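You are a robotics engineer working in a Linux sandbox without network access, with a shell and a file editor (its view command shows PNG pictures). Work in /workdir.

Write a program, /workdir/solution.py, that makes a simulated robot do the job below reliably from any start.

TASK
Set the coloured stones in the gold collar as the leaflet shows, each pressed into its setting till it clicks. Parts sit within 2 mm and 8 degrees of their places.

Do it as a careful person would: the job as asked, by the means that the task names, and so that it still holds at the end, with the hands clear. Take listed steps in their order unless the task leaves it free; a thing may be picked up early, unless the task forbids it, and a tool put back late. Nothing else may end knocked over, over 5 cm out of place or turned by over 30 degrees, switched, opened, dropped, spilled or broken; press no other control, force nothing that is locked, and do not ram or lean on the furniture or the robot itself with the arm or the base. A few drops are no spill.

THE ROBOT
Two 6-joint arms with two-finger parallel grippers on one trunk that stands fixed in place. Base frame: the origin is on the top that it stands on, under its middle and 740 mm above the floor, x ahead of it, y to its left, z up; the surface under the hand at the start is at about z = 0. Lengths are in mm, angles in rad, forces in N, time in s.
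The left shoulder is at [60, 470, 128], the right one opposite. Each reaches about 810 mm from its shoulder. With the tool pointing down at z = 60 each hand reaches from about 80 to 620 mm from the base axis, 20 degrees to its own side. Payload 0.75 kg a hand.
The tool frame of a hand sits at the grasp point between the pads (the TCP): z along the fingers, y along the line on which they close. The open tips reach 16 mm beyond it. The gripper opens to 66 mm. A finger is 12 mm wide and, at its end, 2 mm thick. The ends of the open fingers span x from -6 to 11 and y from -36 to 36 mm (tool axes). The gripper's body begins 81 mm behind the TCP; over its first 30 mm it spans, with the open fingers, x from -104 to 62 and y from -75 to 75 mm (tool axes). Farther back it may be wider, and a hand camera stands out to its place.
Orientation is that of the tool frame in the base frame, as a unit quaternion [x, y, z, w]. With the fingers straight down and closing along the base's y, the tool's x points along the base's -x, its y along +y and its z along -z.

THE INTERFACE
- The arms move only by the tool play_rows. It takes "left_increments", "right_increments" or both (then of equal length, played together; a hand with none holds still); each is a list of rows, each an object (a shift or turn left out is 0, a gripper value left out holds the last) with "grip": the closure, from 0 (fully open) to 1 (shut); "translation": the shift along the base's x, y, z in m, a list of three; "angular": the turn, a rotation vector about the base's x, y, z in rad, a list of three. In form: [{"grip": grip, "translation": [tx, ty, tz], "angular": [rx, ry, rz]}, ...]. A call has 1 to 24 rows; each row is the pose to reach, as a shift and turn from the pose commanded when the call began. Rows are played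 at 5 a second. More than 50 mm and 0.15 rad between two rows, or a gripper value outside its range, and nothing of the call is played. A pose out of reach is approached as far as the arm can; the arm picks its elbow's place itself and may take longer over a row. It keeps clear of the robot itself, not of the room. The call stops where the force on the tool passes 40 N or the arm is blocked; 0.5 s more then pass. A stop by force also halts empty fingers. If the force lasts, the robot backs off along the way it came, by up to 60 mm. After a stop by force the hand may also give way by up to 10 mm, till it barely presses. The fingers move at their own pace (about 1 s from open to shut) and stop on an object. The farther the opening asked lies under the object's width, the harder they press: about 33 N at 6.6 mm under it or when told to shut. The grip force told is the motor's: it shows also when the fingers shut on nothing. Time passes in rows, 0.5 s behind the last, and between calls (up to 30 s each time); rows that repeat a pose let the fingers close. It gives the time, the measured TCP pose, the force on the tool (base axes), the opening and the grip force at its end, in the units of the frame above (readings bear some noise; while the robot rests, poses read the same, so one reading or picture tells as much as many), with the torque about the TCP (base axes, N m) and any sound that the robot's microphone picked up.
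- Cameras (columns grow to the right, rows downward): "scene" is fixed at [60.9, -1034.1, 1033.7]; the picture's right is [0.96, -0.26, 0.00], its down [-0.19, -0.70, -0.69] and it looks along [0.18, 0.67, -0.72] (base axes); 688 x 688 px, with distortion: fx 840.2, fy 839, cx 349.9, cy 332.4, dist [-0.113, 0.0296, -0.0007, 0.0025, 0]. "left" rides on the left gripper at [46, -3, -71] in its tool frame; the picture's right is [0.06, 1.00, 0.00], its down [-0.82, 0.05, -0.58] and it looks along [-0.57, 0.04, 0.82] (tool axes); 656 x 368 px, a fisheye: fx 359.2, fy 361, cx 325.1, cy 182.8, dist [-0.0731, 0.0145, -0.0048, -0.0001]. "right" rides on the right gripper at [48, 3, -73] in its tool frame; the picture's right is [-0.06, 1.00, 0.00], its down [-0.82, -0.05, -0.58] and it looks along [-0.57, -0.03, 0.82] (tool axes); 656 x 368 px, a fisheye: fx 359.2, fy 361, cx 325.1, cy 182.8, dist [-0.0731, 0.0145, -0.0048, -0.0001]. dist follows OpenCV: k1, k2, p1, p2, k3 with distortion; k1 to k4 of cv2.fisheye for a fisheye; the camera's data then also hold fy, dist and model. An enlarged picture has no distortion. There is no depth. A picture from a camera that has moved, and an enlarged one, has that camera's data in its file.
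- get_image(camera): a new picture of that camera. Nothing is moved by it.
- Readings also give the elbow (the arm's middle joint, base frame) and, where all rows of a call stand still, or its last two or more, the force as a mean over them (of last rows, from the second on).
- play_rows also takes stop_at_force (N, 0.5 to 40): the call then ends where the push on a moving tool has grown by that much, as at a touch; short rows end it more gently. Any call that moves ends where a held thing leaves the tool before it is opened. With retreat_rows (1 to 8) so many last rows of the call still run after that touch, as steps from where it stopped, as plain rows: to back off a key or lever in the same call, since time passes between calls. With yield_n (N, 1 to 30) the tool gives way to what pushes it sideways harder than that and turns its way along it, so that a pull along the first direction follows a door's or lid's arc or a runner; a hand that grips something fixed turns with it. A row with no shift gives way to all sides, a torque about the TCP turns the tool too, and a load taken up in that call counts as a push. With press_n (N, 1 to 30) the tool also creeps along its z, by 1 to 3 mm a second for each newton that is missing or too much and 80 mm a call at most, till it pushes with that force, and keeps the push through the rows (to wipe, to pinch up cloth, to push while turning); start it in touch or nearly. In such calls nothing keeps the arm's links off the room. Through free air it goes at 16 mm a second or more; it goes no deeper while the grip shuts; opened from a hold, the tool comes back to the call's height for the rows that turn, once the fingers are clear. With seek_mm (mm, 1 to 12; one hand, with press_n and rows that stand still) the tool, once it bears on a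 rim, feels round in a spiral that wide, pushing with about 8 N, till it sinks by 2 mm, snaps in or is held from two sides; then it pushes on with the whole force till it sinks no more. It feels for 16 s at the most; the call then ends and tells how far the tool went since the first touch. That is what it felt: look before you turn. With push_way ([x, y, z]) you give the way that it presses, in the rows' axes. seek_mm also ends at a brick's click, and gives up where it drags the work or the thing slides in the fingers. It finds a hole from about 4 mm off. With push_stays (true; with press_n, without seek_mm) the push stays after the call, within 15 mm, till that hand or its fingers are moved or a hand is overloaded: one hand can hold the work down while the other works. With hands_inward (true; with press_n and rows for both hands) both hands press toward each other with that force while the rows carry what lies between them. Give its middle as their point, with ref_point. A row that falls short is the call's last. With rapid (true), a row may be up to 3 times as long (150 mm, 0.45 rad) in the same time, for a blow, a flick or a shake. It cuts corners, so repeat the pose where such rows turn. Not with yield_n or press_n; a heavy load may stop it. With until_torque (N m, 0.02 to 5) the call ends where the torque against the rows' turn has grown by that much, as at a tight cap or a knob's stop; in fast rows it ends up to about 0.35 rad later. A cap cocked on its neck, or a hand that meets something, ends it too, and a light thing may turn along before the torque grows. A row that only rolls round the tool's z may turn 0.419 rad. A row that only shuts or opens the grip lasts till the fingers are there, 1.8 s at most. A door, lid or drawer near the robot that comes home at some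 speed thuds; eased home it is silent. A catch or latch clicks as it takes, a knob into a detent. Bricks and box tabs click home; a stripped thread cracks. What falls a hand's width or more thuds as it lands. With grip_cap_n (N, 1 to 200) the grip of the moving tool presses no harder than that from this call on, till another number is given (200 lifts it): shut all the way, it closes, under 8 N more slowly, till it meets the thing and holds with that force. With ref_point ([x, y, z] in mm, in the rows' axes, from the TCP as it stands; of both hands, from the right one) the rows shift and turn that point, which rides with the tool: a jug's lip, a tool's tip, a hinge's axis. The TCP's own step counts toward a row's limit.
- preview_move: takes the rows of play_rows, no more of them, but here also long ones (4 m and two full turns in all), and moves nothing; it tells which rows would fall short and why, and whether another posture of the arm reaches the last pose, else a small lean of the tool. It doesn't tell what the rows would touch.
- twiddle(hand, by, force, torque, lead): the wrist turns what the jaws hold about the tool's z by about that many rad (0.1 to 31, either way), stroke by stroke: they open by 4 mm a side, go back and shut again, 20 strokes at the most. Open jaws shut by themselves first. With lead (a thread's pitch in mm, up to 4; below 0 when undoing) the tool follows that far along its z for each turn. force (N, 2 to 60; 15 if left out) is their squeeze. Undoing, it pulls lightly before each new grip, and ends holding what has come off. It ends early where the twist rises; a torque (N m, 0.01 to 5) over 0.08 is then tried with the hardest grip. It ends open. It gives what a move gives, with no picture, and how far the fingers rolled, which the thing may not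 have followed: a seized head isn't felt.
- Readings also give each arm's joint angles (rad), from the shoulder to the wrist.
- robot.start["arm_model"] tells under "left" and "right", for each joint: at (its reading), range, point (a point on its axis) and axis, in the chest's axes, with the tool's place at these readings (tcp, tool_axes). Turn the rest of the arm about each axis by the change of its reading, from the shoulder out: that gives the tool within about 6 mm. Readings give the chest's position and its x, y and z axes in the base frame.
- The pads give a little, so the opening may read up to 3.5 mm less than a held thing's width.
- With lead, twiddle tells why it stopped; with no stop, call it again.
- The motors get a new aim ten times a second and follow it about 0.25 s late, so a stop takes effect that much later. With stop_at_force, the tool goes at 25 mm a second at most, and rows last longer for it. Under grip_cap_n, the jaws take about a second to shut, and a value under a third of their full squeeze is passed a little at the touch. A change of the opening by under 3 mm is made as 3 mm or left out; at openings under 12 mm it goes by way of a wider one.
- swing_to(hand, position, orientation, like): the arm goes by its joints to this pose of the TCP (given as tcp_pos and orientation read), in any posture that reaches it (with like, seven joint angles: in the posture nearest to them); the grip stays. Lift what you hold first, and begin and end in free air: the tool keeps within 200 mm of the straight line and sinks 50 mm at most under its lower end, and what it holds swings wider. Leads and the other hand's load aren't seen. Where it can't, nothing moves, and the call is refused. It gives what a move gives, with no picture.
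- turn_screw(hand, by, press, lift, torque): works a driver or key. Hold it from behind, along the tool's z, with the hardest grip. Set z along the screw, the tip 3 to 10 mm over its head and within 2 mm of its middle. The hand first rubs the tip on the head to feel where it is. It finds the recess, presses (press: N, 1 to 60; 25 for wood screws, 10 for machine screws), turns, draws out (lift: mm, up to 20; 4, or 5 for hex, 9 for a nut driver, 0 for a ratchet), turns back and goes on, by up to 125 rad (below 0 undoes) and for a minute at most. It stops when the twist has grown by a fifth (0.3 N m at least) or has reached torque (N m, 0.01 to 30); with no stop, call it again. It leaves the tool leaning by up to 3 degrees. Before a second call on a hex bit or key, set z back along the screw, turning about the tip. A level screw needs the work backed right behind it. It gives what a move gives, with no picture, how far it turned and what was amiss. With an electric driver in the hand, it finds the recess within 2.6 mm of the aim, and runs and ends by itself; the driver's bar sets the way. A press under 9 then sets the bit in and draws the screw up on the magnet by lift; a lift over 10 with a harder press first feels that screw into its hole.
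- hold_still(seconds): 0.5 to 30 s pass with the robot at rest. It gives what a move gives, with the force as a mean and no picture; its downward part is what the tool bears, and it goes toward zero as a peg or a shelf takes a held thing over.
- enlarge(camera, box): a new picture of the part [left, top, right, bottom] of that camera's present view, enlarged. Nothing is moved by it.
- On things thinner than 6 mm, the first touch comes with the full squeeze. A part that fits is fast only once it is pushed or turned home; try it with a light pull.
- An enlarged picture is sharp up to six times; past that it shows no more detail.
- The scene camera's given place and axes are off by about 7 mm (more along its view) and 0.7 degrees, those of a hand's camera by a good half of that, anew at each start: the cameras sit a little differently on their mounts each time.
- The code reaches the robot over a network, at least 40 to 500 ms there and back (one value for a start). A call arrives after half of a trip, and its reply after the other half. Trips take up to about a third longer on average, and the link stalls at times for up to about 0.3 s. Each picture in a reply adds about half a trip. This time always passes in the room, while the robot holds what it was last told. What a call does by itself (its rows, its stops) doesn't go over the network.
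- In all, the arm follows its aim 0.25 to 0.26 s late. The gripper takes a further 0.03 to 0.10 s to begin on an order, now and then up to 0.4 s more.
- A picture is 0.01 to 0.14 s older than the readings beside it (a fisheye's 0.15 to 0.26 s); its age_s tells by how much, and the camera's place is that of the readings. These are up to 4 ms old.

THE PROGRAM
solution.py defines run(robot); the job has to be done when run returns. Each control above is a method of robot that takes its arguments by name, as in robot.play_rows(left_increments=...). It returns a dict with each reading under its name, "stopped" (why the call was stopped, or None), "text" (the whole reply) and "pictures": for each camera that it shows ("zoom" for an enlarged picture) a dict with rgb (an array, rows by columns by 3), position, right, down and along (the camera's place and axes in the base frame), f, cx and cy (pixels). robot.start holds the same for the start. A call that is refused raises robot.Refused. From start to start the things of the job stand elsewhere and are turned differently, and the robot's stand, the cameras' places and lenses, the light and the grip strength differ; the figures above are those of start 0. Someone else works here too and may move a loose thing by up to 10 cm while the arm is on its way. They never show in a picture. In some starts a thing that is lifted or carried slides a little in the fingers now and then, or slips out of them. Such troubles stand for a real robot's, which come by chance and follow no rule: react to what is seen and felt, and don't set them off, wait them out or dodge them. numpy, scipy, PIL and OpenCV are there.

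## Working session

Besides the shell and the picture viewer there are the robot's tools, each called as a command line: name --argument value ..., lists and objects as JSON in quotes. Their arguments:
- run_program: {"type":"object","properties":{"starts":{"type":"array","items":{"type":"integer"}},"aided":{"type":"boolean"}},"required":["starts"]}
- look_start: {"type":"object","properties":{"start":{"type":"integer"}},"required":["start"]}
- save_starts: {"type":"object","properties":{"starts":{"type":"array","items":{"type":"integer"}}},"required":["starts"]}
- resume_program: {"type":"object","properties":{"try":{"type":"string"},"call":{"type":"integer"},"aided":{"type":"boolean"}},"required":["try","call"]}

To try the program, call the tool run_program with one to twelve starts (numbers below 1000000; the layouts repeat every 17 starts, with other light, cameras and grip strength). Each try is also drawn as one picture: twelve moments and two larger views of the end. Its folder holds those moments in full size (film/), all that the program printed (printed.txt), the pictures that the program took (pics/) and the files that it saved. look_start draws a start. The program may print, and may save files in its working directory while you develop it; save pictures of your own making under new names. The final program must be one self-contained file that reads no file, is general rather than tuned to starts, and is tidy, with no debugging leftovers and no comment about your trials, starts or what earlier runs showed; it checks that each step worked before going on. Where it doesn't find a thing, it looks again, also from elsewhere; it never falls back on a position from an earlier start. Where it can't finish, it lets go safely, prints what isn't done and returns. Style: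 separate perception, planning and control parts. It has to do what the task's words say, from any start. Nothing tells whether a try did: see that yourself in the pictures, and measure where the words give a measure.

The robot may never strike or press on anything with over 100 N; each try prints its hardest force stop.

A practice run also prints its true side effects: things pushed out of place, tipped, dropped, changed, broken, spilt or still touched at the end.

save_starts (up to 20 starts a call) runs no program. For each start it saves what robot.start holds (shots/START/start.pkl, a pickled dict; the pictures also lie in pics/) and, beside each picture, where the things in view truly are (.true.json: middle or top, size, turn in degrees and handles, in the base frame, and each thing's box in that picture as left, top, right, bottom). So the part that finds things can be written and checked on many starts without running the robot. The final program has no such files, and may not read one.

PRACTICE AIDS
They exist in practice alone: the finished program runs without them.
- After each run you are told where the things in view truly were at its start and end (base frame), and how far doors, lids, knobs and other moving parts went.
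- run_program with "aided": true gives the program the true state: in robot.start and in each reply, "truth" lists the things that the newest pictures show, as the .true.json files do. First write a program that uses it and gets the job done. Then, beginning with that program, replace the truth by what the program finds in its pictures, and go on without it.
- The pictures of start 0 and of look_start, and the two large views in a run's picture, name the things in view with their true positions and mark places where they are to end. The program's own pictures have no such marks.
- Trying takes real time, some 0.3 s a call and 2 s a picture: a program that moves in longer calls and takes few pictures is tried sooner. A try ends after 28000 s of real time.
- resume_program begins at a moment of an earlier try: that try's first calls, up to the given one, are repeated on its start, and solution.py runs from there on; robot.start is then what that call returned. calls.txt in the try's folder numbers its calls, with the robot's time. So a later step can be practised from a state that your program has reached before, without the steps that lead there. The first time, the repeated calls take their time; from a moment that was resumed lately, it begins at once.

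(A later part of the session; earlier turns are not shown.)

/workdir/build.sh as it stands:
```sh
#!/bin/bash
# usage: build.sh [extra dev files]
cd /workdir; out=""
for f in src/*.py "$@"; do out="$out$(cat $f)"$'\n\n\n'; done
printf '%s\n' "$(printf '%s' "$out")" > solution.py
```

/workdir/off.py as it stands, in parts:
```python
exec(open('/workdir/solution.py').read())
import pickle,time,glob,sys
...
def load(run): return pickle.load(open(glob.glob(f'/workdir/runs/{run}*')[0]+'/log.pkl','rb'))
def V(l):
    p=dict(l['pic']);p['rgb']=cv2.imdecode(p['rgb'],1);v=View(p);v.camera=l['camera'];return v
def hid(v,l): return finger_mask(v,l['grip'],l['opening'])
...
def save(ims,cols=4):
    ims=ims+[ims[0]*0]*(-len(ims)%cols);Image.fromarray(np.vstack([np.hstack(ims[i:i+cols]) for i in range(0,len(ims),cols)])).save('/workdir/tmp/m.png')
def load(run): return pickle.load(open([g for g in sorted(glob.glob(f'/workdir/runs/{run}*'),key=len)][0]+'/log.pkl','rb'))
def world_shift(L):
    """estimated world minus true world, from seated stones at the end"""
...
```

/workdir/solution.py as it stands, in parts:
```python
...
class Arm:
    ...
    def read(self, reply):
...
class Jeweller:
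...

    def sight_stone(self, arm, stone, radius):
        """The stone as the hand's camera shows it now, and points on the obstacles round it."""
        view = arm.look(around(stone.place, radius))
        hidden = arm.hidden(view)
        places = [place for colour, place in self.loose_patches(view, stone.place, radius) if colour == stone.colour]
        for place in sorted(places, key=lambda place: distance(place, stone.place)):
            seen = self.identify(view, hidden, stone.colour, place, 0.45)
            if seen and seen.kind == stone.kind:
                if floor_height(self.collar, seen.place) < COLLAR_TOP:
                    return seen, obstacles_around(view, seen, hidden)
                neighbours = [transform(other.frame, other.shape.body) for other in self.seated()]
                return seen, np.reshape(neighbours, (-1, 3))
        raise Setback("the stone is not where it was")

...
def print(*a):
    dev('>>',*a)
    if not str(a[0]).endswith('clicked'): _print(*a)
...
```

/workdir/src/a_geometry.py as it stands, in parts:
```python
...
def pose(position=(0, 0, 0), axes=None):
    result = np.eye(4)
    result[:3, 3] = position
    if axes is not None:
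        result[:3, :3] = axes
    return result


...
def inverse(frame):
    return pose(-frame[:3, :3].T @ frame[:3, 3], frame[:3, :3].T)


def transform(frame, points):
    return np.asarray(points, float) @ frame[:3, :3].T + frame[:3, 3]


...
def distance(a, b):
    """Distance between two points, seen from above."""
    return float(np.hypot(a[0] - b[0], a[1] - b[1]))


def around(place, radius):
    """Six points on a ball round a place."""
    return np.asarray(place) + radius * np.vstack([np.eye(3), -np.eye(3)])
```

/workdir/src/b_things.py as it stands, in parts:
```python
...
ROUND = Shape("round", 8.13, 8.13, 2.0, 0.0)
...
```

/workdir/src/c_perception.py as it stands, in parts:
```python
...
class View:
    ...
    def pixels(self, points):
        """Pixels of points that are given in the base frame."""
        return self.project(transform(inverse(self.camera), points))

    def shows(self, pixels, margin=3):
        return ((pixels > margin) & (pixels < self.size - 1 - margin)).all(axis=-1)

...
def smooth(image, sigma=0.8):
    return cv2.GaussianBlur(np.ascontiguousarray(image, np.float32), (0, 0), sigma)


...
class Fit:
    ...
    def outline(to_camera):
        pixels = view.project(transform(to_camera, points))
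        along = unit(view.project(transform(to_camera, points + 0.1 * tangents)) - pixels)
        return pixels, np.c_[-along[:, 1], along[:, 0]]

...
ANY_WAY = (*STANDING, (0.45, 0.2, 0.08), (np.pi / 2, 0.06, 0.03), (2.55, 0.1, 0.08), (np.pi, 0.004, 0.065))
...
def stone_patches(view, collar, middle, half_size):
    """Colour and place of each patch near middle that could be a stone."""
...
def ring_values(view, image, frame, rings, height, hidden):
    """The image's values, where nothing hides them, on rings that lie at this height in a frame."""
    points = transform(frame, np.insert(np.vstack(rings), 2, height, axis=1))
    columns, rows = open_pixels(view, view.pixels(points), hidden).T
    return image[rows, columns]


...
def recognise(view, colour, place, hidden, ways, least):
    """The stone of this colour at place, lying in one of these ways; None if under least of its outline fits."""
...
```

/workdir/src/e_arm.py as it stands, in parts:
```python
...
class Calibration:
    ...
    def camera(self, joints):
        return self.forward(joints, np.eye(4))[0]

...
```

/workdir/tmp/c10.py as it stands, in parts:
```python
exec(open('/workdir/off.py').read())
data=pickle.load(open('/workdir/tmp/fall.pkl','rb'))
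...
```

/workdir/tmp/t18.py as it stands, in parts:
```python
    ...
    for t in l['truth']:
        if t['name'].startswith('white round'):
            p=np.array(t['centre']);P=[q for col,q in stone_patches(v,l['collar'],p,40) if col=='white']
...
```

```bash
cd /workdir; grep -E "^>>|sight_stone|  rec white|lowered.*take|picked" runs/038_start2001/dev.txt | cut -c1-150 | sed -n 25,58p; python3 - <<'E'
exec(open('/workdir/off.py').read().replace("open('/workdir/solution.py').read()","open('/workdir/bak/solution_A.py').read()"))
L,M=load('038_start2001')
print([(i,[ (t['centre'],t['tilt']) for t in l['truth'] if t['name'].startswith('white round')]) for i,l in enumerate(L) if i in(7,45,60)])
ims=[]
for i in [7,8,9,45,46]+[i for i,l in enumerate(L[:100]) if l['tag']=='sight_stone' and i>47][:7]:
    im=cv2.resize(V(L[i]).rgb.astype(np.uint8),(300,300),interpolation=cv2.INTER_AREA);cv2.putText(im,str(i),(2,14),0,.5,(0,255,255),1);ims.append(im)
save(ims)
E
```

```text
>> white round stone at +66 degrees: the stone is not where it was
  rec white [296. 305.  10.] ('round', array([296.4, 305.7,  10. ]), 133, 'tilt', 91, np.float64(0.57))
 [63] call 200 left sight_stone ('yellow round stone', [191.0, 115.0, 10.0], 43.0, 0)
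  rec white [299. 302.  10.] ('round', array([300.9, 301.7,   8.8]), 11, 'tilt', 89, np.float64(0.58))
  lowered 7.9 [-254.36  271.12  -13.29] 1.4 take
>> white round stone at +66 degrees: the fingers did not close on the stone
  rec white [298. 305.  10.] ('round', array([299.9, 305.5,   8.2]), 116, 'tilt', 91, np.float64(0.59))
 [68] call 217 left sight_stone ('yellow round stone', [191.0, 115.0, 10.0], 43.0, 0)
  rec white [301. 302.  10.] ('round', array([301.6, 302.1,   9.8]), 10, 'tilt', 89, np.float64(0.61))
  lowered 7.0 [-254.05  273.76  -12.41] 2.4 take
>> white round stone at +66 degrees: the fingers did not close on the stone
  rec white [301. 305.  10.] ('round', array([300.7, 304.5,   7.7]), -63, 'tilt', 89, np.float64(0.54))
 [72] call 232 left sight_stone ('yellow round stone', [191.0, 115.0, 10.0], 43.0, 0)
  rec white [303. 302.  10.] ('round', array([303.9, 302.7,  10.6]), 12, 'tilt', 89, np.float64(0.61))
  lowered 6.4 [-253.66  274.66  -10.6 ] 3.5 take
>> white round stone at +66 degrees: the fingers did not close on the stone
  rec white [ 274. -236.   24.] ('round', array([ 271.5, -231.9,   28. ]), -71, 'tilt', 35, np.float64(0.53))
 [105] call 301 right sight_stone ('white round stone', [284.0, -239.0, 27.0], 97.0, 0)
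  rec white [ 273. -230.   24.] ('round', array([ 272.4, -230.5,   24.1]), -1, 'tilt', 180, np.float64(0.72))
  lowered 8.4 [ -2.45 -22.06   5.3 ] 6.2 take
  picked white round stone [-0.33  0.   -4.92] 14.4 call 309
 [106] call 322 right sight_stone ('white round stone', [202.0, -68.0, 26.0], -112.0, 90)
  rec white [171. -47.  24.] ('round', array([171.6, -46.2,  26.1]), 68, 'tilt', 90, np.float64(0.17))
  lowered 5.3 [-46.6   23.8    6.15] 2.9 take
  picked white round stone [3.78 0.   2.74] 14.4 call 329
 [107] call 341 right sight_stone ('white round stone', [205.0, -69.0, 24.0], -43.0, 0)
  rec white [174. -47.  24.] ('round', array([174.2, -47.3,  23.6]), -2, 'tilt', 0, np.float64(0.1))
 [108] call 344 right sight_stone ('white round stone', [205.0, -69.0, 24.0], -43.0, 0)
  rec white [174. -47.  24.] ('round', array([174.3, -47.3,  23.9]), -1, 'tilt', 0, np.float64(0.16))
  lowered 10.4 [-43.08  23.76  -1.38] 5.6 take
  lowered 5.4 [-43.01  24.44   0.55] 2.6 take
  picked white round stone [ 0.25 -0.    3.22] 14.4 call 357
>> INJECTED DROP white round stone [232. -96.  21.]
>> white round stone at +66 degrees: dropped
[(7, [([302.0, -252.0, 26.0], 146), ([312.0, -461.0, 10.0], 0)]), (45, [([303.0, -253.0, 26.0], 145), ([284.0, -239.0, 27.0], 0)]), (60, [([303.0, -253.0, 26.0], 145), ([284.0, -239.0, 27.0], 0)])]
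```

View /workdir/tmp/m.png

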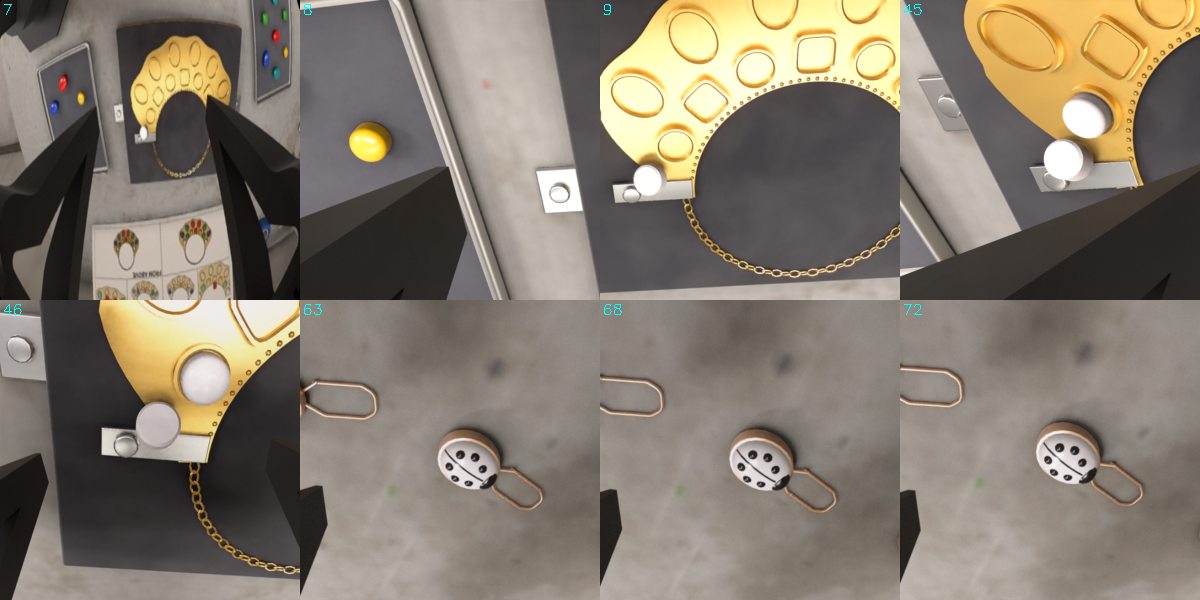

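```bash
cd /workdir; ./build.sh; cat > tmp/d1.py <<'E'
exec(open('/workdir/off.py').read())
data=pickle.load(open('/workdir/tmp/fall.pkl','rb'))
def spots(view,place,hidden):
    per_mm=view.focal[0]/transform(inverse(view.camera),place)[2]
    light=smooth(np.log(view.rgb.max(axis=2)+10))
    hollows=cv2.morphologyEx(light,cv2.MORPH_BLACKHAT,np.ones((int(4*per_mm)|1,)*2))
    vals=ring_values(view,hollows,pose(place),[s*ROUND.outline(48) for s in np.linspace(.1,.6,8)],0,hidden)
    return [np.mean(vals>t) for t in (.3,.4,.5,.7)] if len(vals) else None
rng=np.random.default_rng(0);A=[];B=[]
for d in data:
    if d['kind'][1]: continue
    v=V(d['l']);r=spots(v,d['c'],hid(v,d['l']))
    if r: A.append(r)
for p in sorted(glob.glob('/workdir/runs/0[23]*/log.pkl')):
    L=pickle.load(open(p,'rb'))[0];n=0
    for i,l in enumerate(L):
        T=[t for t in l['truth'] or [] if 'ladybird' in t['name']]
        if not T or l['pic'].get('model') or 'filled' not in l or n>12: continue
        v=V(l);h=hid(v,l);sh=None
        for t in T:
            if sh is None:
                try: sh=world_shift(L)
                except Exception: break
            c=np.array(t['centre'])+sh
            if np.isnan(c).any() or not v.shows(v.pixels(around(c,10))).all(): continue
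            for col,pl in stone_patches(v,l['collar'],c,30):
                if distance(pl,c)<12 and col==t['name'].split()[0]:
                    r=spots(v,pl,h);n+=1
                    if r: B.append(r+[col,round(v.focal[0]/np.linalg.norm(pl-v.camera[:3,3]),1),bool(recognise(v,col,pl,h,ANY_WAY,.45)) if n<4 else None])
                    break
A=np.array(A);print(len(A),np.percentile(A,[50,90,98,100],axis=0)*100)
for b in sorted(B,key=lambda b:b[1])[:30]: print(np.array(b[:4])*100,*b[4:])
print(len(B))
E
time python3 tmp/d1.py 2>&1 | grep -vi warn
```

```text
  return _methods._mean(a, axis=axis, dtype=dtype,
  ret = ret.dtype.type(ret / rcount)
450 [[ 0.    0.    0.    0.  ]
 [ 0.    0.    0.    0.  ]
 [ 4.43  1.83  0.01  0.  ]
 [17.97 11.46  3.65  1.04]]
[19.79 13.28  7.03  4.17] red 3.7 None
[20.83 13.8   8.33  5.73] red 3.7 False
[19.27 13.8   7.81  4.69] red 3.7 None
[19.27 14.32  8.07  4.95] red 3.7 False
[19.79 14.58  7.55  5.21] red 3.7 None
[23.18 17.71 13.28  5.47] red 4.4 None
[24.48 18.23 12.76  5.99] red 4.4 False
[22.66 19.27 17.19 11.2 ] red 6.1 None
[22.92 19.53 11.72  5.47] red 4.3 None
[23.7  19.53 16.41 10.94] red 5.9 None
[25.   19.79 16.67 11.2 ] red 5.9 None
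[21.35 20.05 17.45 13.02] white 6.5 None
[22.92 20.31 17.19 14.58] white 6.6 None
[23.7  20.57 15.1   5.21] red 4.4 False
[23.96 20.83 19.27 13.54] white 6.5 True
[25.26 20.83 17.97 10.94] red 5.9 None
[23.96 21.09 17.97 12.5 ] red 6.2 None
[23.96 21.35 19.53 11.98] red 6.1 None
[24.74 21.88 18.23 10.16] red 5.4 False
[24.74 22.14 19.53 15.89] red 4.5 None
[24.48 22.14 18.49 12.5 ] red 6.2 None
[25.   22.4  19.27 12.5 ] red 6.2 None
[24.74 22.4  17.45 11.46] red 6.2 None
[24.74 22.66 20.57 14.06] red 4.4 None
[25.52 22.66 20.05 15.89] red 4.4 None
[27.6  25.52 24.74 18.49] red 4.4 True
26
real	3m22.874s
user	3m17.809s
sys	0m4.023s
```

```bash
cd /workdir; python3 - <<'E'
s=open('/workdir/tmp/d1.py').read()
a=s.index('def spots');b=s.index('rng=')
s=s[:a]+'''def spots(view,place,hidden):
    per_mm=view.focal[0]/transform(inverse(view.camera),place)[2]
    value=view.rgb.max(axis=2);filled=cv2.morphologyEx(smooth(value),cv2.MORPH_CLOSE,np.ones((int(4*per_mm)|1,)*2))
    vals=ring_values(view,np.dstack([value,filled]),pose(place),[s*ROUND.outline(48) for s in np.linspace(.1,.65,8)],0,hidden)
    if not len(vals): return None
    v,f=vals.T;m=np.median(v)
    return [np.mean(v<.6*m),np.mean(v<.6*np.minimum(m,f)),np.mean(v<.7*np.minimum(m,f)),np.mean(v<.75*np.minimum(m,f))]
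N=[]
'''+s[b:]
s=s.replace("bool(recognise(v,col,pl,h,ANY_WAY,.45)) if n<4 else None","0")
s=s.replace("    for i,l in enumerate(L):\n","""    try: sh0=world_shift(L)
    except Exception: sh0=np.full(3,np.nan)
    for i,l in enumerate(L):
        if l['tag'] in('survey','sight_stone') and not l['pic'].get('model') and not np.isnan(sh0).any() and i%2:
            v=V(l);h=hid(v,l)
            for t in l['truth']:
                c=np.array(t['centre'])+sh0
                if t['name'].endswith('stone') and t['centre'][2]==10 and l['side']=='right' and v.shows(v.pixels(around(c,11))).all():
                    r=spots(v,c,h)
                    if r: N.append(r)
""")
s+="\nprint(len(N),np.percentile(N,[50,90,98,99.5,100],axis=0)*100)\n"
s=s.replace('[:30]','[:8]')
open('/workdir/tmp/d2.py','w').write(s)
E
time python3 tmp/d2.py 2>&1 | grep -vi "warn\|_mean\|rcount"
```

```text
450 [[ 0.    0.    0.    0.  ]
 [ 2.11  0.    0.    0.  ]
 [10.95  0.01  2.35  4.44]
 [22.66  6.77  6.77  9.11]]
[13.54 13.54 19.53 20.57] red 3.7 0
[14.32 14.32 18.75 21.61] red 3.7 0
[14.32 14.32 19.01 21.09] red 3.7 0
[15.1  15.1  20.83 24.48] red 3.7 0
[15.36 15.36 19.53 22.14] red 3.7 0
[17.19 15.89 22.4  26.04] red 4.4 0
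[16.41 16.41 22.66 25.26] red 4.4 0
[17.45 17.19 22.14 25.26] red 4.3 0
26
651 [[ 1.04  0.    0.    0.  ]
 [15.1   0.    0.26  0.78]
 [25.52  1.3   2.86  3.93]
 [34.9   4.1   5.66  8.4 ]
 [38.02  4.69 12.24 17.45]]
real	3m48.589s
user	3m43.337s
sys	0m3.521s
```

```bash
cd /workdir; ls; wc -l src/*.py solution.py; md5sum solution.py bak/solution_A.py; cat build.sh; cat edit.py
```

```text
bak
blind.py
build.sh
camlib.py
dev.py
dev.txt
drop.py
edit.py
ex1.py
ex10.py
ex11.py
ex2.py
ex3.py
ex4.py
ex5.py
ex6.py
ex7.py
ex8.py
ex9.py
exj.py
exlib.py
kin.py
mont.py
off.py
pics
runs
sheet.py
shots
slip.py
slip2.py
solution.py
src
start0
tmp
tumble.py
    12 src/0_head.py
    91 src/a_geometry.py
   149 src/b_things.py
   498 src/c_perception.py
   132 src/d_planning.py
   149 src/e_arm.py
   183 src/f_motion.py
   408 src/g_job.py
  1636 solution.py
  3258 total
1464f112c45e5b693af87901863610d1  solution.py
362b4b11e3b09c21376077ee485e7f8a  bak/solution_A.py
#!/bin/bash
# usage: build.sh [extra dev files]
cd /workdir; out=""
for f in src/*.py "$@"; do out="$out$(cat $f)"$'\n\n\n'; done
printf '%s\n' "$(printf '%s' "$out")" > solution.py
def edit(p,*pairs):
    s=open(p).read()
    for a,b in pairs:
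        assert s.count(a)==1,(p,a,s.count(a));s=s.replace(a,b)
    open(p,'w').write(s)
def between(p,a,b,new):
    s=open(p).read();i=s.index(a);j=s.index(b,i) if b else len(s);open(p,'w').write(s[:i]+new+s[j:])
```

```bash
cd /workdir; cat src/a_geometry.py src/b_things.py
```

```text
# ---------------------------------------------------------------------------
# Geometry (mm, rad; poses are 4 x 4 matrices)
# ---------------------------------------------------------------------------

DOWN = np.diag([-1.0, 1.0, -1.0])


def rotation(vector):
    return cv2.Rodrigues(np.asarray(vector, float).reshape(3))[0]


def rotation_vector(matrix):
    return Rotation.from_matrix(matrix).as_rotvec()


def orthonormal(matrix):
    u, _, vt = np.linalg.svd(np.asarray(matrix, float))
    return u @ vt


def pose(position=(0, 0, 0), axes=None):
    result = np.eye(4)
    result[:3, 3] = position
    if axes is not None:
        result[:3, :3] = axes
    return result


def level_pose(position, yaw):
    return pose(position, rotation([0, 0, yaw]))


def down_pose(position, yaw, lean=0.0):
    """Fingers down. At yaw 0 the hand's camera looks along the base's x; lean points them that way."""
    return pose(position, rotation([0, 0, yaw]) @ DOWN @ rotation([0, -lean, 0]))


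def step_pose(step):
    return pose(step[:3], rotation(step[3:]))


def raised(frame, height):
    return pose([0, 0, height]) @ frame


def backed(frame, height):
    """The frame drawn back along its z till it is that much higher."""
    return frame @ pose([0, 0, height / frame[2, 2]])


def inverse(frame):
    return pose(-frame[:3, :3].T @ frame[:3, 3], frame[:3, :3].T)


def transform(frame, points):
    return np.asarray(points, float) @ frame[:3, :3].T + frame[:3, 3]


def difference(goal, frame):
    """Shift and turn, in base axes, that take frame to goal."""
    return np.r_[goal[:3, 3] - frame[:3, 3], rotation_vector(goal[:3, :3] @ frame[:3, :3].T)]


def shifted(frame, step):
    return pose(frame[:3, 3] + step[:3], rotation(step[3:]) @ frame[:3, :3])


def yaw_of(frame):
    return np.arctan2(-frame[0, 1], frame[1, 1])


def wrap(angle, period=2 * np.pi):
    return (angle + period / 2) % period - period / 2


def unit(vectors):
    return vectors / (np.linalg.norm(vectors, axis=-1, keepdims=True) + 1e-12)


def heading(angle):
    return np.array([np.cos(angle), np.sin(angle)])


def distance(a, b):
    """Distance between two points, seen from above."""
    return float(np.hypot(a[0] - b[0], a[1] - b[1]))


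def around(place, radius):
    """Six points on a ball round a place."""
    return np.asarray(place) + radius * np.vstack([np.eye(3), -np.eye(3)])
# ---------------------------------------------------------------------------
# The things of the job
# ---------------------------------------------------------------------------

STONE_HEIGHT = 12.0
STONE_WALL = 7.9
STONE_CHAMFER = 0.9
BEZEL_HEIGHT = 4.0
NECK_RADIUS = 60.0
TRAY_FLOOR = 4.0
BOARD_TOP = 18.0
COLLAR_TOP = 21.0
BOARD_CORNERS = np.array([[-140.0, -125.0], [68.0, 125.0]])
BIB_MIDDLE = np.array([-85.0, 0.0, 0.0])


@dataclass(frozen=True)
class Shape:
    """A superellipse, long along its x; symmetry is the turn that maps it onto itself."""
    name: str
    half_length: float
    half_width: float
    power: float
    symmetry: float

    def outline(self, count, grow=0.0):
        angle = (np.arange(count) + 0.5) * 2 * np.pi / count
        c, s = np.cos(angle), np.sin(angle)
        radius = (np.abs(c / (self.half_length + grow)) ** self.power
                  + np.abs(s / (self.half_width + grow)) ** self.power) ** (-1 / self.power)
        return np.c_[radius * c, radius * s]

    @cached_property
    def body(self):
        """Points on a stone of this shape: a chamfered foot at z = 0, a straight wall and a dome."""
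        rings = [(self.outline(72, -STONE_CHAMFER), 0.0), (self.outline(72), STONE_CHAMFER)]
        rings += [(np.cos(angle) * self.outline(72), STONE_WALL + (STONE_HEIGHT - STONE_WALL) * np.sin(angle))
                  for angle in np.radians([0, 12, 25, 40, 55, 70, 85])]
        return np.vstack([np.c_[ring, np.full(72, z)] for ring, z in rings])


ROUND = Shape("round", 8.13, 8.13, 2.0, 0.0)
SQUARE = Shape("square", 7.95, 7.95, 4.6, np.pi / 2)
OVAL = Shape("oval", 12.65, 9.12, 2.0, np.pi)

# The leaflet's steps: colour, shape, distance from the neck's middle, angles from the bib's middle.
LEAFLET = (
    ("white", ROUND, 75.0, (-66, 66)),
    ("green", SQUARE, 75.0, (-44, 44)),
    ("yellow", ROUND, 75.0, (-22, 22)),
    ("red", SQUARE, 75.0, (0,)),
    ("blue", OVAL, 104.0, (-55, 55)),
    ("teal", OVAL, 104.0, (-33, 33)),
    ("red", OVAL, 104.0, (-11, 11)),
)


def collar_point(radius, angle):
    """The collar's frame: origin in the neck's middle at plate height, the bib toward -x."""
    return np.stack([-radius * np.cos(angle), radius * np.sin(angle), 0 * angle], axis=-1)


def collar_radius(angle):
    """Distance of the plate's outer edge from the neck's middle."""
    degrees = np.abs(np.degrees(angle))
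    scallops = 122 - 2 * np.cos(2 * np.pi * degrees / 22)
    taper = np.interp(degrees, [60, 66, 69, 72, 75, 78, 81, 90],
                      [121.7, 114.5, 109.46, 103.27, 96.7, 90.14, 83.94, 68])
    return np.where(degrees < 60, scallops, taper)


def floor_height(collar, place):
    """Height of what lies under a place: the collar's plate, its board or a tray."""
    local = transform(inverse(collar), [place[0], place[1], COLLAR_TOP])[:2]
    angle = np.arctan2(local[1], -local[0])
    if abs(angle) < np.pi / 2 and NECK_RADIUS < np.hypot(*local) < collar_radius(angle):
        return COLLAR_TOP
    on_board = ((BOARD_CORNERS[0] < local) & (local < BOARD_CORNERS[1])).all()
    return BOARD_TOP if on_board else TRAY_FLOOR


def lying_frame(middle, yaw, tilt):
    """The frame of a stone that has rolled by tilt about its long axis."""
    return pose(middle, rotation([0, 0, yaw]) @ rotation([tilt, 0, 0])) @ pose([0, 0, -STONE_HEIGHT / 2])


@dataclass(eq=False)
class Stone:
    colour: str
    shape: Shape
    frame: np.ndarray
    misfit: float = 0.0

    @property
    def place(self):
        return transform(self.frame, [0, 0, STONE_HEIGHT / 2])

    @property
    def bottom(self):
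        return transform(self.frame, self.shape.body)[:, 2].min()

    @property
    def upright(self):
        return self.frame[2, 2] > 0.6

    @property
    def kind(self):
        return self.colour, self.shape

    def at(self, frame):
        return Stone(self.colour, self.shape, frame)

    def frame_like(self, other):
        """Of the frames that describe this stone equally well, the one turned most like other."""
        between = inverse(self.frame) @ other
        turn = np.arctan2(between[1, 0] - between[0, 1], between[0, 0] + between[1, 1])
        if self.shape.symmetry:
            turn -= wrap(turn, self.shape.symmetry)
        return self.frame @ level_pose((0, 0, 0), turn)

    def width(self, grip=np.eye(4)):
        """Its extent along the line on which the fingers close."""
        return np.ptp(transform(inverse(grip) @ self.frame, self.shape.body)[:, 1])

    def __str__(self):
        return f"{self.colour} {self.shape.name} stone"


@dataclass(eq=False)
class Setting:
    colour: str
    shape: Shape
    radius: float
    angle: float
    filled: bool = False
    clicked: bool = False
    misses: int = 0

    @property
    def kind(self):
        return self.colour, self.shape

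    @property
    def local(self):
        """The seated stone's frame in the collar's frame."""
        return level_pose(collar_point(self.radius, np.float64(self.angle)), -self.angle)

    def __str__(self):
        return f"{self.colour} {self.shape.name} stone at {np.degrees(self.angle):+.0f} degrees"
```

```bash
cd /workdir; sed -n 1,420p src/c_perception.py
```

```text
# ---------------------------------------------------------------------------
# Perception
# ---------------------------------------------------------------------------

class View:
    """A picture with its lens. given is the camera's pose as the robot tells it."""

    def __init__(self, picture):
        self.rgb = np.asarray(picture["rgb"])[..., :3].astype(np.float32)
        axes = np.array([picture["right"], picture["down"], picture["along"]]).T
        self.given = pose(picture["position"], orthonormal(axes))
        self.camera = self.given
        self.focal = np.array([picture["f"], picture.get("fy", picture["f"])], float)
        self.centre = np.array([picture["cx"], picture["cy"]], float) - 0.5
        self.size = np.array(self.rgb.shape[1::-1])
        self.model = picture.get("model")
        self.dist = np.asarray(picture.get("dist", []), float)

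    def project(self, points):
        """Pixels of points that are given in the camera's frame."""
        flat = points[..., :2] / np.maximum(points[..., 2:], 1e-3)
        if self.model == "fisheye":
            radius = np.linalg.norm(flat, axis=-1, keepdims=True) + 1e-12
            angle = np.arctan(radius)
            bend = 1 + sum(k * angle ** (2 * i + 2) for i, k in enumerate(self.dist[:4]))
            flat = flat * angle * bend / radius
        elif self.dist.any():
            k1, k2, p1, p2, k3 = self.dist
            x, y = flat[..., 0], flat[..., 1]
            r2 = np.minimum(x * x + y * y, 1.5)
            bend = 1 + k1 * r2 + k2 * r2 ** 2 + k3 * r2 ** 3
            flat = np.stack([x * bend + 2 * p1 * x * y + p2 * (r2 + 2 * x * x),
                             y * bend + p1 * (r2 + 2 * y * y) + 2 * p2 * x * y], axis=-1)
        return flat * self.focal + self.centre

    def pixels(self, points):
        """Pixels of points that are given in the base frame."""
        return self.project(transform(inverse(self.camera), points))

    def shows(self, pixels, margin=3):
        return ((pixels > margin) & (pixels < self.size - 1 - margin)).all(axis=-1)

    def box_around(self, points):
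        """A square part of the picture that holds these points, as far as it can."""
        pixels = self.pixels(points)
        low, high = pixels.min(axis=0), pixels.max(axis=0)
        side = int(np.clip((high - low).max(), self.size[0] / 6, self.size.min()))
        corner = np.clip((low + high - side) / 2, 0, self.size - side).astype(int)
        return [int(value) for value in (*corner, *(corner + side))]

    def from_above(self, middle, half_size, height, step):
        """The plane at this height as a map (rows along x, columns along y), and its points."""
        span = np.arange(-half_size, half_size + step / 2, step)
        x, y = np.meshgrid(middle[0] + span, middle[1] + span, indexing="ij")
        points = np.stack([x, y, np.full_like(x, height)], axis=-1)
        pixels = np.clip(self.pixels(points), -10, 5000).astype(np.float32)
        return cv2.remap(self.rgb, pixels[..., 0], pixels[..., 1], cv2.INTER_LINEAR), points


def smooth(image, sigma=0.8):
    return cv2.GaussianBlur(np.ascontiguousarray(image, np.float32), (0, 0), sigma)


def sample(image, pixels):
    return map_coordinates(image, [pixels[..., 1], pixels[..., 0]], order=1, mode="nearest")


def open_pixels(view, pixels, hidden):
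    """Of these pixels the ones that lie in the picture and are not hidden, as whole numbers."""
    return pixels[view.shows(pixels) & (sample(hidden, pixels) == 0)].round().astype(int)


def image_normals(view, to_camera, points, tangents, outward):
    """Unit normals, in the picture, of edges with these tangents."""
    pixels = view.project(transform(to_camera, points))
    along = unit(view.project(transform(to_camera, points + 0.1 * tangents)) - pixels)
    normals = np.c_[-along[:, 1], along[:, 0]]
    beside = view.project(transform(to_camera, points + 0.1 * outward)) - pixels
    return normals * np.sign((beside * normals).sum(axis=1, keepdims=True))


def falling_edges(image, pixels, normals, width, least):
    """Where the image falls most steeply along each normal, and whether that is a clear edge."""
    offsets = np.arange(-width - 1, width + 1.01, 0.5)
    profiles = sample(image, pixels[:, None] + normals[:, None] * offsets[None, :, None])
    slope = -2 * np.gradient(profiles, axis=1)
    peak = np.clip(slope.argmax(axis=1), 1, len(offsets) - 2)
    before, at, after = (slope[np.arange(len(peak)), peak + i] for i in (-1, 0, 1))
    offset = offsets[peak] + 0.25 * (before - after) / np.minimum(before - 2 * at + after, -1e-6)
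    clear = (at > least) & (np.abs(offset) < width)
    return pixels + normals * np.where(clear, offset, 0)[:, None], clear


@dataclass
class Fit:
    """A fitted frame, with the number and share of edge points that match and their misfit (0 to 1)."""
    frame: np.ndarray
    matched: int
    share: float
    misfit: float


def fit_frame(view, start, spread, measure, widths, expected=None, pivot=(0, 0, 0)):
    """Fit a thing's frame to its edges in a picture.

    measure(to_camera, width) gives points on the thing's edges, their normals in the picture, the
    pixels at which the edges were found and which of them are clear. spread tells how far the
    frame may lie from expected: shifts of the pivot and turns about it, in base axes.
    """
    frame = start
    expected = start if expected is None else expected
    to_view = inverse(view.camera)
    at_pivot = pose(pivot)
    prior = np.diag(np.asarray(spread, float) ** -2.0)
    for width in widths:
        points, normals, found, clear = measure(to_view @ frame, width)
        total = len(points)
        points, normals, found = points[clear], normals[clear], found[clear]
        scale = max(width / 5, 0.5)
        for _ in range(5):
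            placed = transform(frame, points)
            seen = transform(to_view, placed)
            error = ((view.project(seen) - found) * normals).sum(axis=1)
            gain = normals * view.focal / seen[:, 2:]
            by_shift = np.c_[gain, -(gain * seen[:, :2]).sum(axis=1) / seen[:, 2]] @ to_view[:3, :3]
            jacobian = np.c_[by_shift, np.cross(placed - transform(frame, pivot), by_shift)]
            weight = 1 / (1 + (error / scale) ** 2) ** 2 / (2 * scale) ** 2
            information = jacobian.T @ (jacobian * weight[:, None]) + prior
            pull = prior @ difference(expected @ at_pivot, frame @ at_pivot)
            step = np.linalg.solve(information, pull - jacobian.T @ (weight * error))
            frame = shifted(frame @ at_pivot, step) @ inverse(at_pivot)
    closeness = 1 - np.abs(error) / max(1.0, widths[-1] / 2.5)
    matched = int((closeness > 0).sum())
    return Fit(frame, matched, matched / max(total, 1), 1 - closeness.clip(0).sum() / max(total, 1))


# --- Fingers (the grip frame has the tool's axes and lies midway between the fingers' ends) ---

TIP_IN_TOOL = np.array([9.0, 0.0, 16.0])


def finger_corners(opening, side, length):
    """Corners of a finger's outline as its hand's camera sees it, from the back round the end."""
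    near = np.array([5.05, side * (opening + 0.25) / 2, 0])
    outer, far = near + [0, side * 1.45, 0], near - [10.1, 0, 0]
    return np.array([outer + length * np.array([0.203, side * 0.416, -1]), outer, near, far,
                     far + length * np.array([-0.173, 0, -1])])


def finger_mask(view, grip, opening):
    """The pixels that the fingers cover, with a margin."""
    mask = np.zeros(view.rgb.shape[:2], np.uint8)
    to_camera = inverse(view.camera) @ grip
    for side in (-1, 1):
        corners = finger_corners(opening, side, 60)
        closing = [corners[-1] + [0, side * 150, 0], corners[0] + [0, side * 150, 0]]
        outline = view.project(transform(to_camera, np.vstack([corners, closing])))
        cv2.fillPoly(mask, [np.clip(outline, -20000, 20000).astype(np.int32)], 1)
    size = 2 * int(0.008 * view.focal[0]) + 3
    return cv2.dilate(mask, np.ones((size, size), np.uint8))


def fit_fingers(view, grip, opening):
    """Find the grip frame near grip by the dark fingers' outlines."""
    points, tangents = [], []
    for side in (-1, 1):
        corners = finger_corners(opening, side, 22)
        for a, b, count in zip(corners, corners[1:], (24, 2, 16, 24)):
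            points.append(a + (b - a) * np.linspace(0, 1, count + 2)[1:-1, None])
            tangents.append(np.tile(side * unit(b - a), (count, 1)))
    points, tangents = np.vstack(points), np.vstack(tangents)
    darkness = -np.log(smooth(view.rgb.max(axis=2)) + 30)

    def outline(to_camera):
        pixels = view.project(transform(to_camera, points))
        along = unit(view.project(transform(to_camera, points + 0.1 * tangents)) - pixels)
        return pixels, np.c_[-along[:, 1], along[:, 0]]

    def measure(to_camera, width):
        pixels, normals = outline(to_camera)
        found, clear = falling_edges(darkness, pixels, normals, width, 0.04)
        return points, normals, found, clear & view.shows(pixels)

    pixels, normals = outline(inverse(view.camera) @ grip)
    reach = np.arange(-0.14, 0.14, 0.005) * view.focal[0]
    shifts = np.stack(np.meshgrid(reach, reach), axis=-1).reshape(-1, 1, 2)
    contrast = (sample(darkness, pixels + shifts - 8 * normals)
                - sample(darkness, pixels + shifts + 8 * normals))
    shift = shifts[np.clip(contrast, -0.3, 0.3).mean(axis=1).argmax(), 0]
    depth = (inverse(view.camera) @ grip)[2, 3]
    start = pose(view.camera[:3, :3] @ np.r_[shift * depth / view.focal, 0]) @ grip
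    return fit_frame(view, start, [6, 6, 6, 0.003, 0.003, 0.007], measure, (20, 12, 6, 3, 3), grip)


# --- Collar ---

def goldness(rgb):
    red, green, blue = np.moveaxis(rgb, -1, 0)
    return np.clip(7 * ((np.minimum(red, 1.35 * green) - blue) / (rgb.sum(axis=-1) + 40) - 0.08), 0, 1)


def find_collar(view, middle, reach, yaws, glare=0.0):
    """The collar's rough frame, by matching its shape on a map of the view, and the match (0 to 1).

    glare is how much washed-out pixels count as gold.
    """
    step, half = 2.0, 140.0
    top, points = view.from_above(middle, reach + half, COLLAR_TOP, step)
    gold = np.maximum(goldness(top), glare * np.clip((top[..., 0] - 185) / 40, 0, 1)).astype(np.float32)
    span = np.arange(-half, half + 1, step)
    x, y = np.meshgrid(span, span, indexing="ij")
    radius = np.hypot(x, y)
    best = (-1.0, None)
    for yaw in yaws:
        angle = wrap(np.arctan2(y, -x) + yaw)
        edge = collar_radius(angle)
        plate = (np.abs(angle) < 1.45) & (radius > NECK_RADIUS) & (radius < edge)
        border = (np.abs(angle) < 1.45) & (radius > NECK_RADIUS - 25) & (radius < edge + 14) & ~plate
        template = (plate / plate.sum() - border / border.sum()).astype(np.float32)
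        _, score, _, (column, row) = cv2.minMaxLoc(cv2.matchTemplate(gold, template, cv2.TM_CCORR))
        if score > best[0]:
            best = (score, level_pose(points[row + len(span) // 2, column + len(span) // 2], yaw))
    return best[1], best[0]


def plate_edges():
    """Points, tangents and outward directions along the plate's outer and inner edge."""
    half = np.r_[np.arange(0.3, 59, 0.6), np.arange(67, 80, 0.5)]
    outer, inner = np.radians(np.r_[-half, half]), np.radians(np.arange(-80, 80.1, 1.2))
    rim, neck = collar_point(collar_radius(outer), outer), collar_point(NECK_RADIUS, inner)
    ahead = np.vstack([collar_point(collar_radius(outer + 1e-3), outer + 1e-3),
                       collar_point(NECK_RADIUS, inner + 1e-3)])
    points = np.vstack([rim, neck])
    return points, unit(ahead - points), unit(np.vstack([rim, -neck]))


def bezel_edges(settings):
    """Points, tangents and inward directions along the top of the bezels' chamfers."""
    parts = [(np.zeros((0, 3)),) * 3]
    for setting in settings:
        ring = setting.shape.outline(36, 0.9)
        points = transform(setting.local, np.c_[ring, np.full(len(ring), BEZEL_HEIGHT)])
        parts.append((points, unit(np.roll(points, 1, axis=0) - np.roll(points, -1, axis=0)),
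                      unit(points.mean(axis=0) - points)))
    return [np.vstack(part) for part in zip(*parts)]


def cover_stones(mask, view, stones):
    """Add to a mask the pixels that these stones cover, with a margin."""
    for stone in stones:
        grown = (stone.shape.body - [0, 0, 6]) * 1.2 + [0, 0, 6]
        pixels = np.clip(view.pixels(transform(stone.frame, grown)), -20000, 20000)
        cv2.fillConvexPoly(mask, cv2.convexHull(pixels.astype(np.int32)), 1)


def fit_collar(view, start, spread, widths, hidden, empty_settings, pivot, expected=None):
    """Fit the collar's frame to the plate's outline and, once close, to the empty bezels."""
    plate = smooth(2 * view.rgb[..., 0] - view.rgb[..., 2], 0.7)
    shade = smooth(np.log(view.rgb[..., 1] + 10), 0.6)
    outline, bezels = plate_edges(), bezel_edges(empty_settings)

    def measure(to_camera, width):
        groups = [(outline, plate, 7.0, 0.45)] + [(bezels, shade, 0.04, 0.0)] * (width <= 4)
        parts = []
        for (points, tangents, outward), image, least, bloom in groups:
            normals = image_normals(view, to_camera, points, tangents, outward)
            pixels = view.project(transform(to_camera, points))
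            usable = view.shows(pixels) & (sample(hidden, pixels) == 0)
            pixels, normals = pixels[usable], normals[usable]
            found, clear = falling_edges(image, pixels, normals, width, least)
            clear &= sample(hidden, found) == 0
            parts.append((points[usable], normals, found - bloom * normals, clear))
        return [np.concatenate(part) for part in zip(*parts)]

    return fit_frame(view, start, spread, measure, widths, expected, pivot)


# --- Stones ---

HUES = {"red": (0, 16), "yellow": (54, 19), "green": (112, 32), "teal": (178, 20), "blue": (226, 22)}
TINTS = {"red": (1, -0.8, -0.2), "yellow": (0.5, 0.5, -1), "green": (-0.8, 1, -0.2),
         "teal": (-1, 0.5, 0.5), "blue": (-0.7, -0.3, 1), "white": (0.1, 0.1, 0.8)}

# The outline of a held stone makes it seem this much farther from the camera, and higher, than it is.
HELD_BIAS = np.array([0.4, 0.0, 0.35])

# Ways in which a stone may lie: its tilt, give or take how much, and the handicap on its misfit.
STANDING = ((0.0, 0.004, 0.0),)
ANY_WAY = (*STANDING, (0.45, 0.2, 0.08), (np.pi / 2, 0.06, 0.03), (2.55, 0.1, 0.08), (np.pi, 0.004, 0.065))


def hue_saturation_value(rgb):
    return np.moveaxis(cv2.cvtColor(smooth(rgb) / 255, cv2.COLOR_RGB2HSV), -1, 0)


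def has_hue(hue, colour):
    middle, spread = HUES[colour]
    return np.abs(wrap(hue - middle, 360)) < spread


def disc(size):
    return cv2.getStructuringElement(cv2.MORPH_ELLIPSE, (size, size))


def colour_masks(rgb):
    """Each colour with its pixels, without and with the glare on it; white at several levels of brightness."""
    hue, saturation, value = hue_saturation_value(rgb)
    for colour in HUES:
        deep = has_hue(hue, colour) & (saturation > 0.45) & (value > 0.12)
        pale = (has_hue(hue, colour) & (saturation > 0.28) & (value > 0.12)) | (value > 0.9)
        yield colour, pale & (cv2.dilate(deep.astype(np.uint8), disc(31)) > 0)
        for level in (0, 0.64, 0.75):
            yield colour, deep & (saturation > level)
    for level in np.geomspace(0.13, 0.92, 14):
        yield "white", (saturation < 0.25) & (value > level)


def stone_blobs(mask):
    """Middles of the stone-sized, rounded patches on a map with 1 mm to the pixel."""
    mask = cv2.morphologyEx(mask.astype(np.uint8), cv2.MORPH_CLOSE, disc(3))
    for contour in cv2.findContours(mask, cv2.RETR_CCOMP, cv2.CHAIN_APPROX_SIMPLE)[0]:
        if cv2.contourArea(contour) < 150:
            cv2.drawContours(mask, [contour], -1, 1, -1)
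    mask = cv2.morphologyEx(mask, cv2.MORPH_OPEN, disc(5))
    for contour in cv2.findContours(mask, cv2.RETR_LIST, cv2.CHAIN_APPROX_SIMPLE)[0]:
        hull = cv2.moments(cv2.convexHull(contour))
        area, radius = cv2.contourArea(contour), cv2.minEnclosingCircle(contour)[1]
        if 100 < hull["m00"] < 750 and area > 0.8 * hull["m00"] and area > 1.3 * radius ** 2:
            column, row = hull["m10"] / hull["m00"], hull["m01"] / hull["m00"]
            if mask[round(row), round(column)]:
                yield np.array([row, column])


def silhouette(view, to_camera, shape, count=64):
    """Evenly spaced points on a stone's outline in a picture, their pixels and outward normals."""
    pixels = view.project(transform(to_camera, shape.body))
    hull = cv2.convexHull(pixels.astype(np.float32), returnPoints=False)[:, 0]
    hull = np.r_[hull, hull[0]]
    length = np.r_[0, np.cumsum(np.linalg.norm(np.diff(pixels[hull], axis=0), axis=1))]
    stations = np.arange(count) * length[-1] / count
    points = np.stack([np.interp(stations, length, axis) for axis in shape.body[hull].T], axis=1)
    pixels = view.project(transform(to_camera, points))
    along = unit(np.roll(pixels, 1, axis=0) - np.roll(pixels, -1, axis=0))
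    normals = np.c_[-along[:, 1], along[:, 0]]
    return points, pixels, normals * np.sign(((pixels - pixels.mean(axis=0)) * normals).sum())


def tint_image(view, colour):
    return smooth(view.rgb @ np.array(TINTS[colour], np.float32), max(0.8, view.focal[0] / 1500))


def fit_stone(view, tint, shape, start, spread, search, hidden, expected=None):
    """Fit a stone's frame to its outline, which is sought up to search mm from that of start.

    The wall may be far darker than the dome, so the outermost edge is sought in a flattened image.
    """
    per_mm = view.focal[0] / (inverse(view.camera) @ start)[2, 3]
    widths = [max(mm * per_mm, 4.0) for mm in (search, search / 2, search / 4, 0.35, 0.3)]
    _, pixels, normals = silhouette(view, inverse(view.camera) @ start, shape)
    level = np.median(sample(tint, (pixels + pixels.mean(axis=0)) / 2))
    ground = np.median(sample(tint, pixels + 3.5 * per_mm * normals))
    contrast = max(level - ground, 25)
    flattened = np.minimum(tint, ground + 0.15 * contrast)

    def measure(to_camera, width):
        points, pixels, normals = silhouette(view, to_camera, shape)
        usable = view.shows(pixels) & (sample(hidden, pixels) == 0)
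        points, pixels, normals = points[usable], pixels[usable], normals[usable]
        outermost, clear = falling_edges(flattened, pixels + normals, normals, width, 0.012 * contrast)
        found, sharp = falling_edges(tint, outermost - normals, normals, 2.5, 0.012 * contrast)
        return points, normals, np.where(sharp[:, None], found, outermost), clear

    return fit_frame(view, start, spread, measure, widths, expected, (0, 0, STONE_HEIGHT / 2))


def fit_held_stone(view, stone, hidden):
    """The frame of a stone that may have slid or turned in the fingers, or None if it does not show."""
    tint, spread = tint_image(view, stone.colour), [2, 2, 2, 0.004, 0.004, 0.1]
    turns = (0, -0.2, 0.2, -0.4, 0.4) if stone.shape.symmetry else (0,)
    fits = [fit_stone(view, tint, stone.shape, stone.frame @ level_pose((shift, 0, 0), turn), spread, 2.5, hidden)
            for shift in (0, -3, 3) for turn in turns]
    fit = max(fits, key=lambda fit: fit.matched)
    return fit.frame @ pose(-HELD_BIAS) if fit.share >= 0.5 and fit.matched >= 16 else None


def stone_patches(view, collar, middle, half_size):
    """Colour and place of each patch near middle that could be a stone."""
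    top, points = view.from_above(middle, half_size, floor_height(collar, middle) + STONE_HEIGHT / 2, 1.0)
    eye, unseen, patches = view.camera[:3, 3], ~view.shows(view.pixels(points), 1), []
    for colour, mask in colour_masks(top):
        for blob in stone_blobs(mask | unseen):
            ray = points[0, 0] + [*blob, 0] - eye
            for floor in (COLLAR_TOP, BOARD_TOP, TRAY_FLOOR):
                place = eye + ray * (floor + STONE_HEIGHT / 2 - eye[2]) / ray[2]
                if floor_height(collar, place) >= floor:
                    break
            if all(name != colour or distance(place, other) > 2.5 for name, other in patches):
                patches.append((colour, place))
    return patches


def ring_values(view, image, frame, rings, height, hidden):
    """The image's values, where nothing hides them, on rings that lie at this height in a frame."""
    points = transform(frame, np.insert(np.vstack(rings), 2, height, axis=1))
    columns, rows = open_pixels(view, view.pixels(points), hidden).T
    return image[rows, columns]


def spotted(view, stone, hidden):
    """Whether there are dark spots on the dome, as on a painted look-alike."""
    rings = [scale * stone.shape.outline(48) for scale in np.linspace(0.15, 0.65, 7)]
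    values = ring_values(view, view.rgb.max(axis=2), stone.frame, rings, STONE_HEIGHT - 1, hidden)
    return not len(values) or np.mean(values < 0.6 * np.median(values)) > 0.05


def glints(view, stone, hidden):
    """Whether there are small highlights on the upper face: a dome has them, a flat foot has none."""
    per_mm = view.focal[0] / (inverse(view.camera) @ stone.frame)[2, 3]
    light = np.log(view.rgb.sum(axis=2) + 20)
    peaks = smooth(light, 0.3 * per_mm) - smooth(light, per_mm)
```

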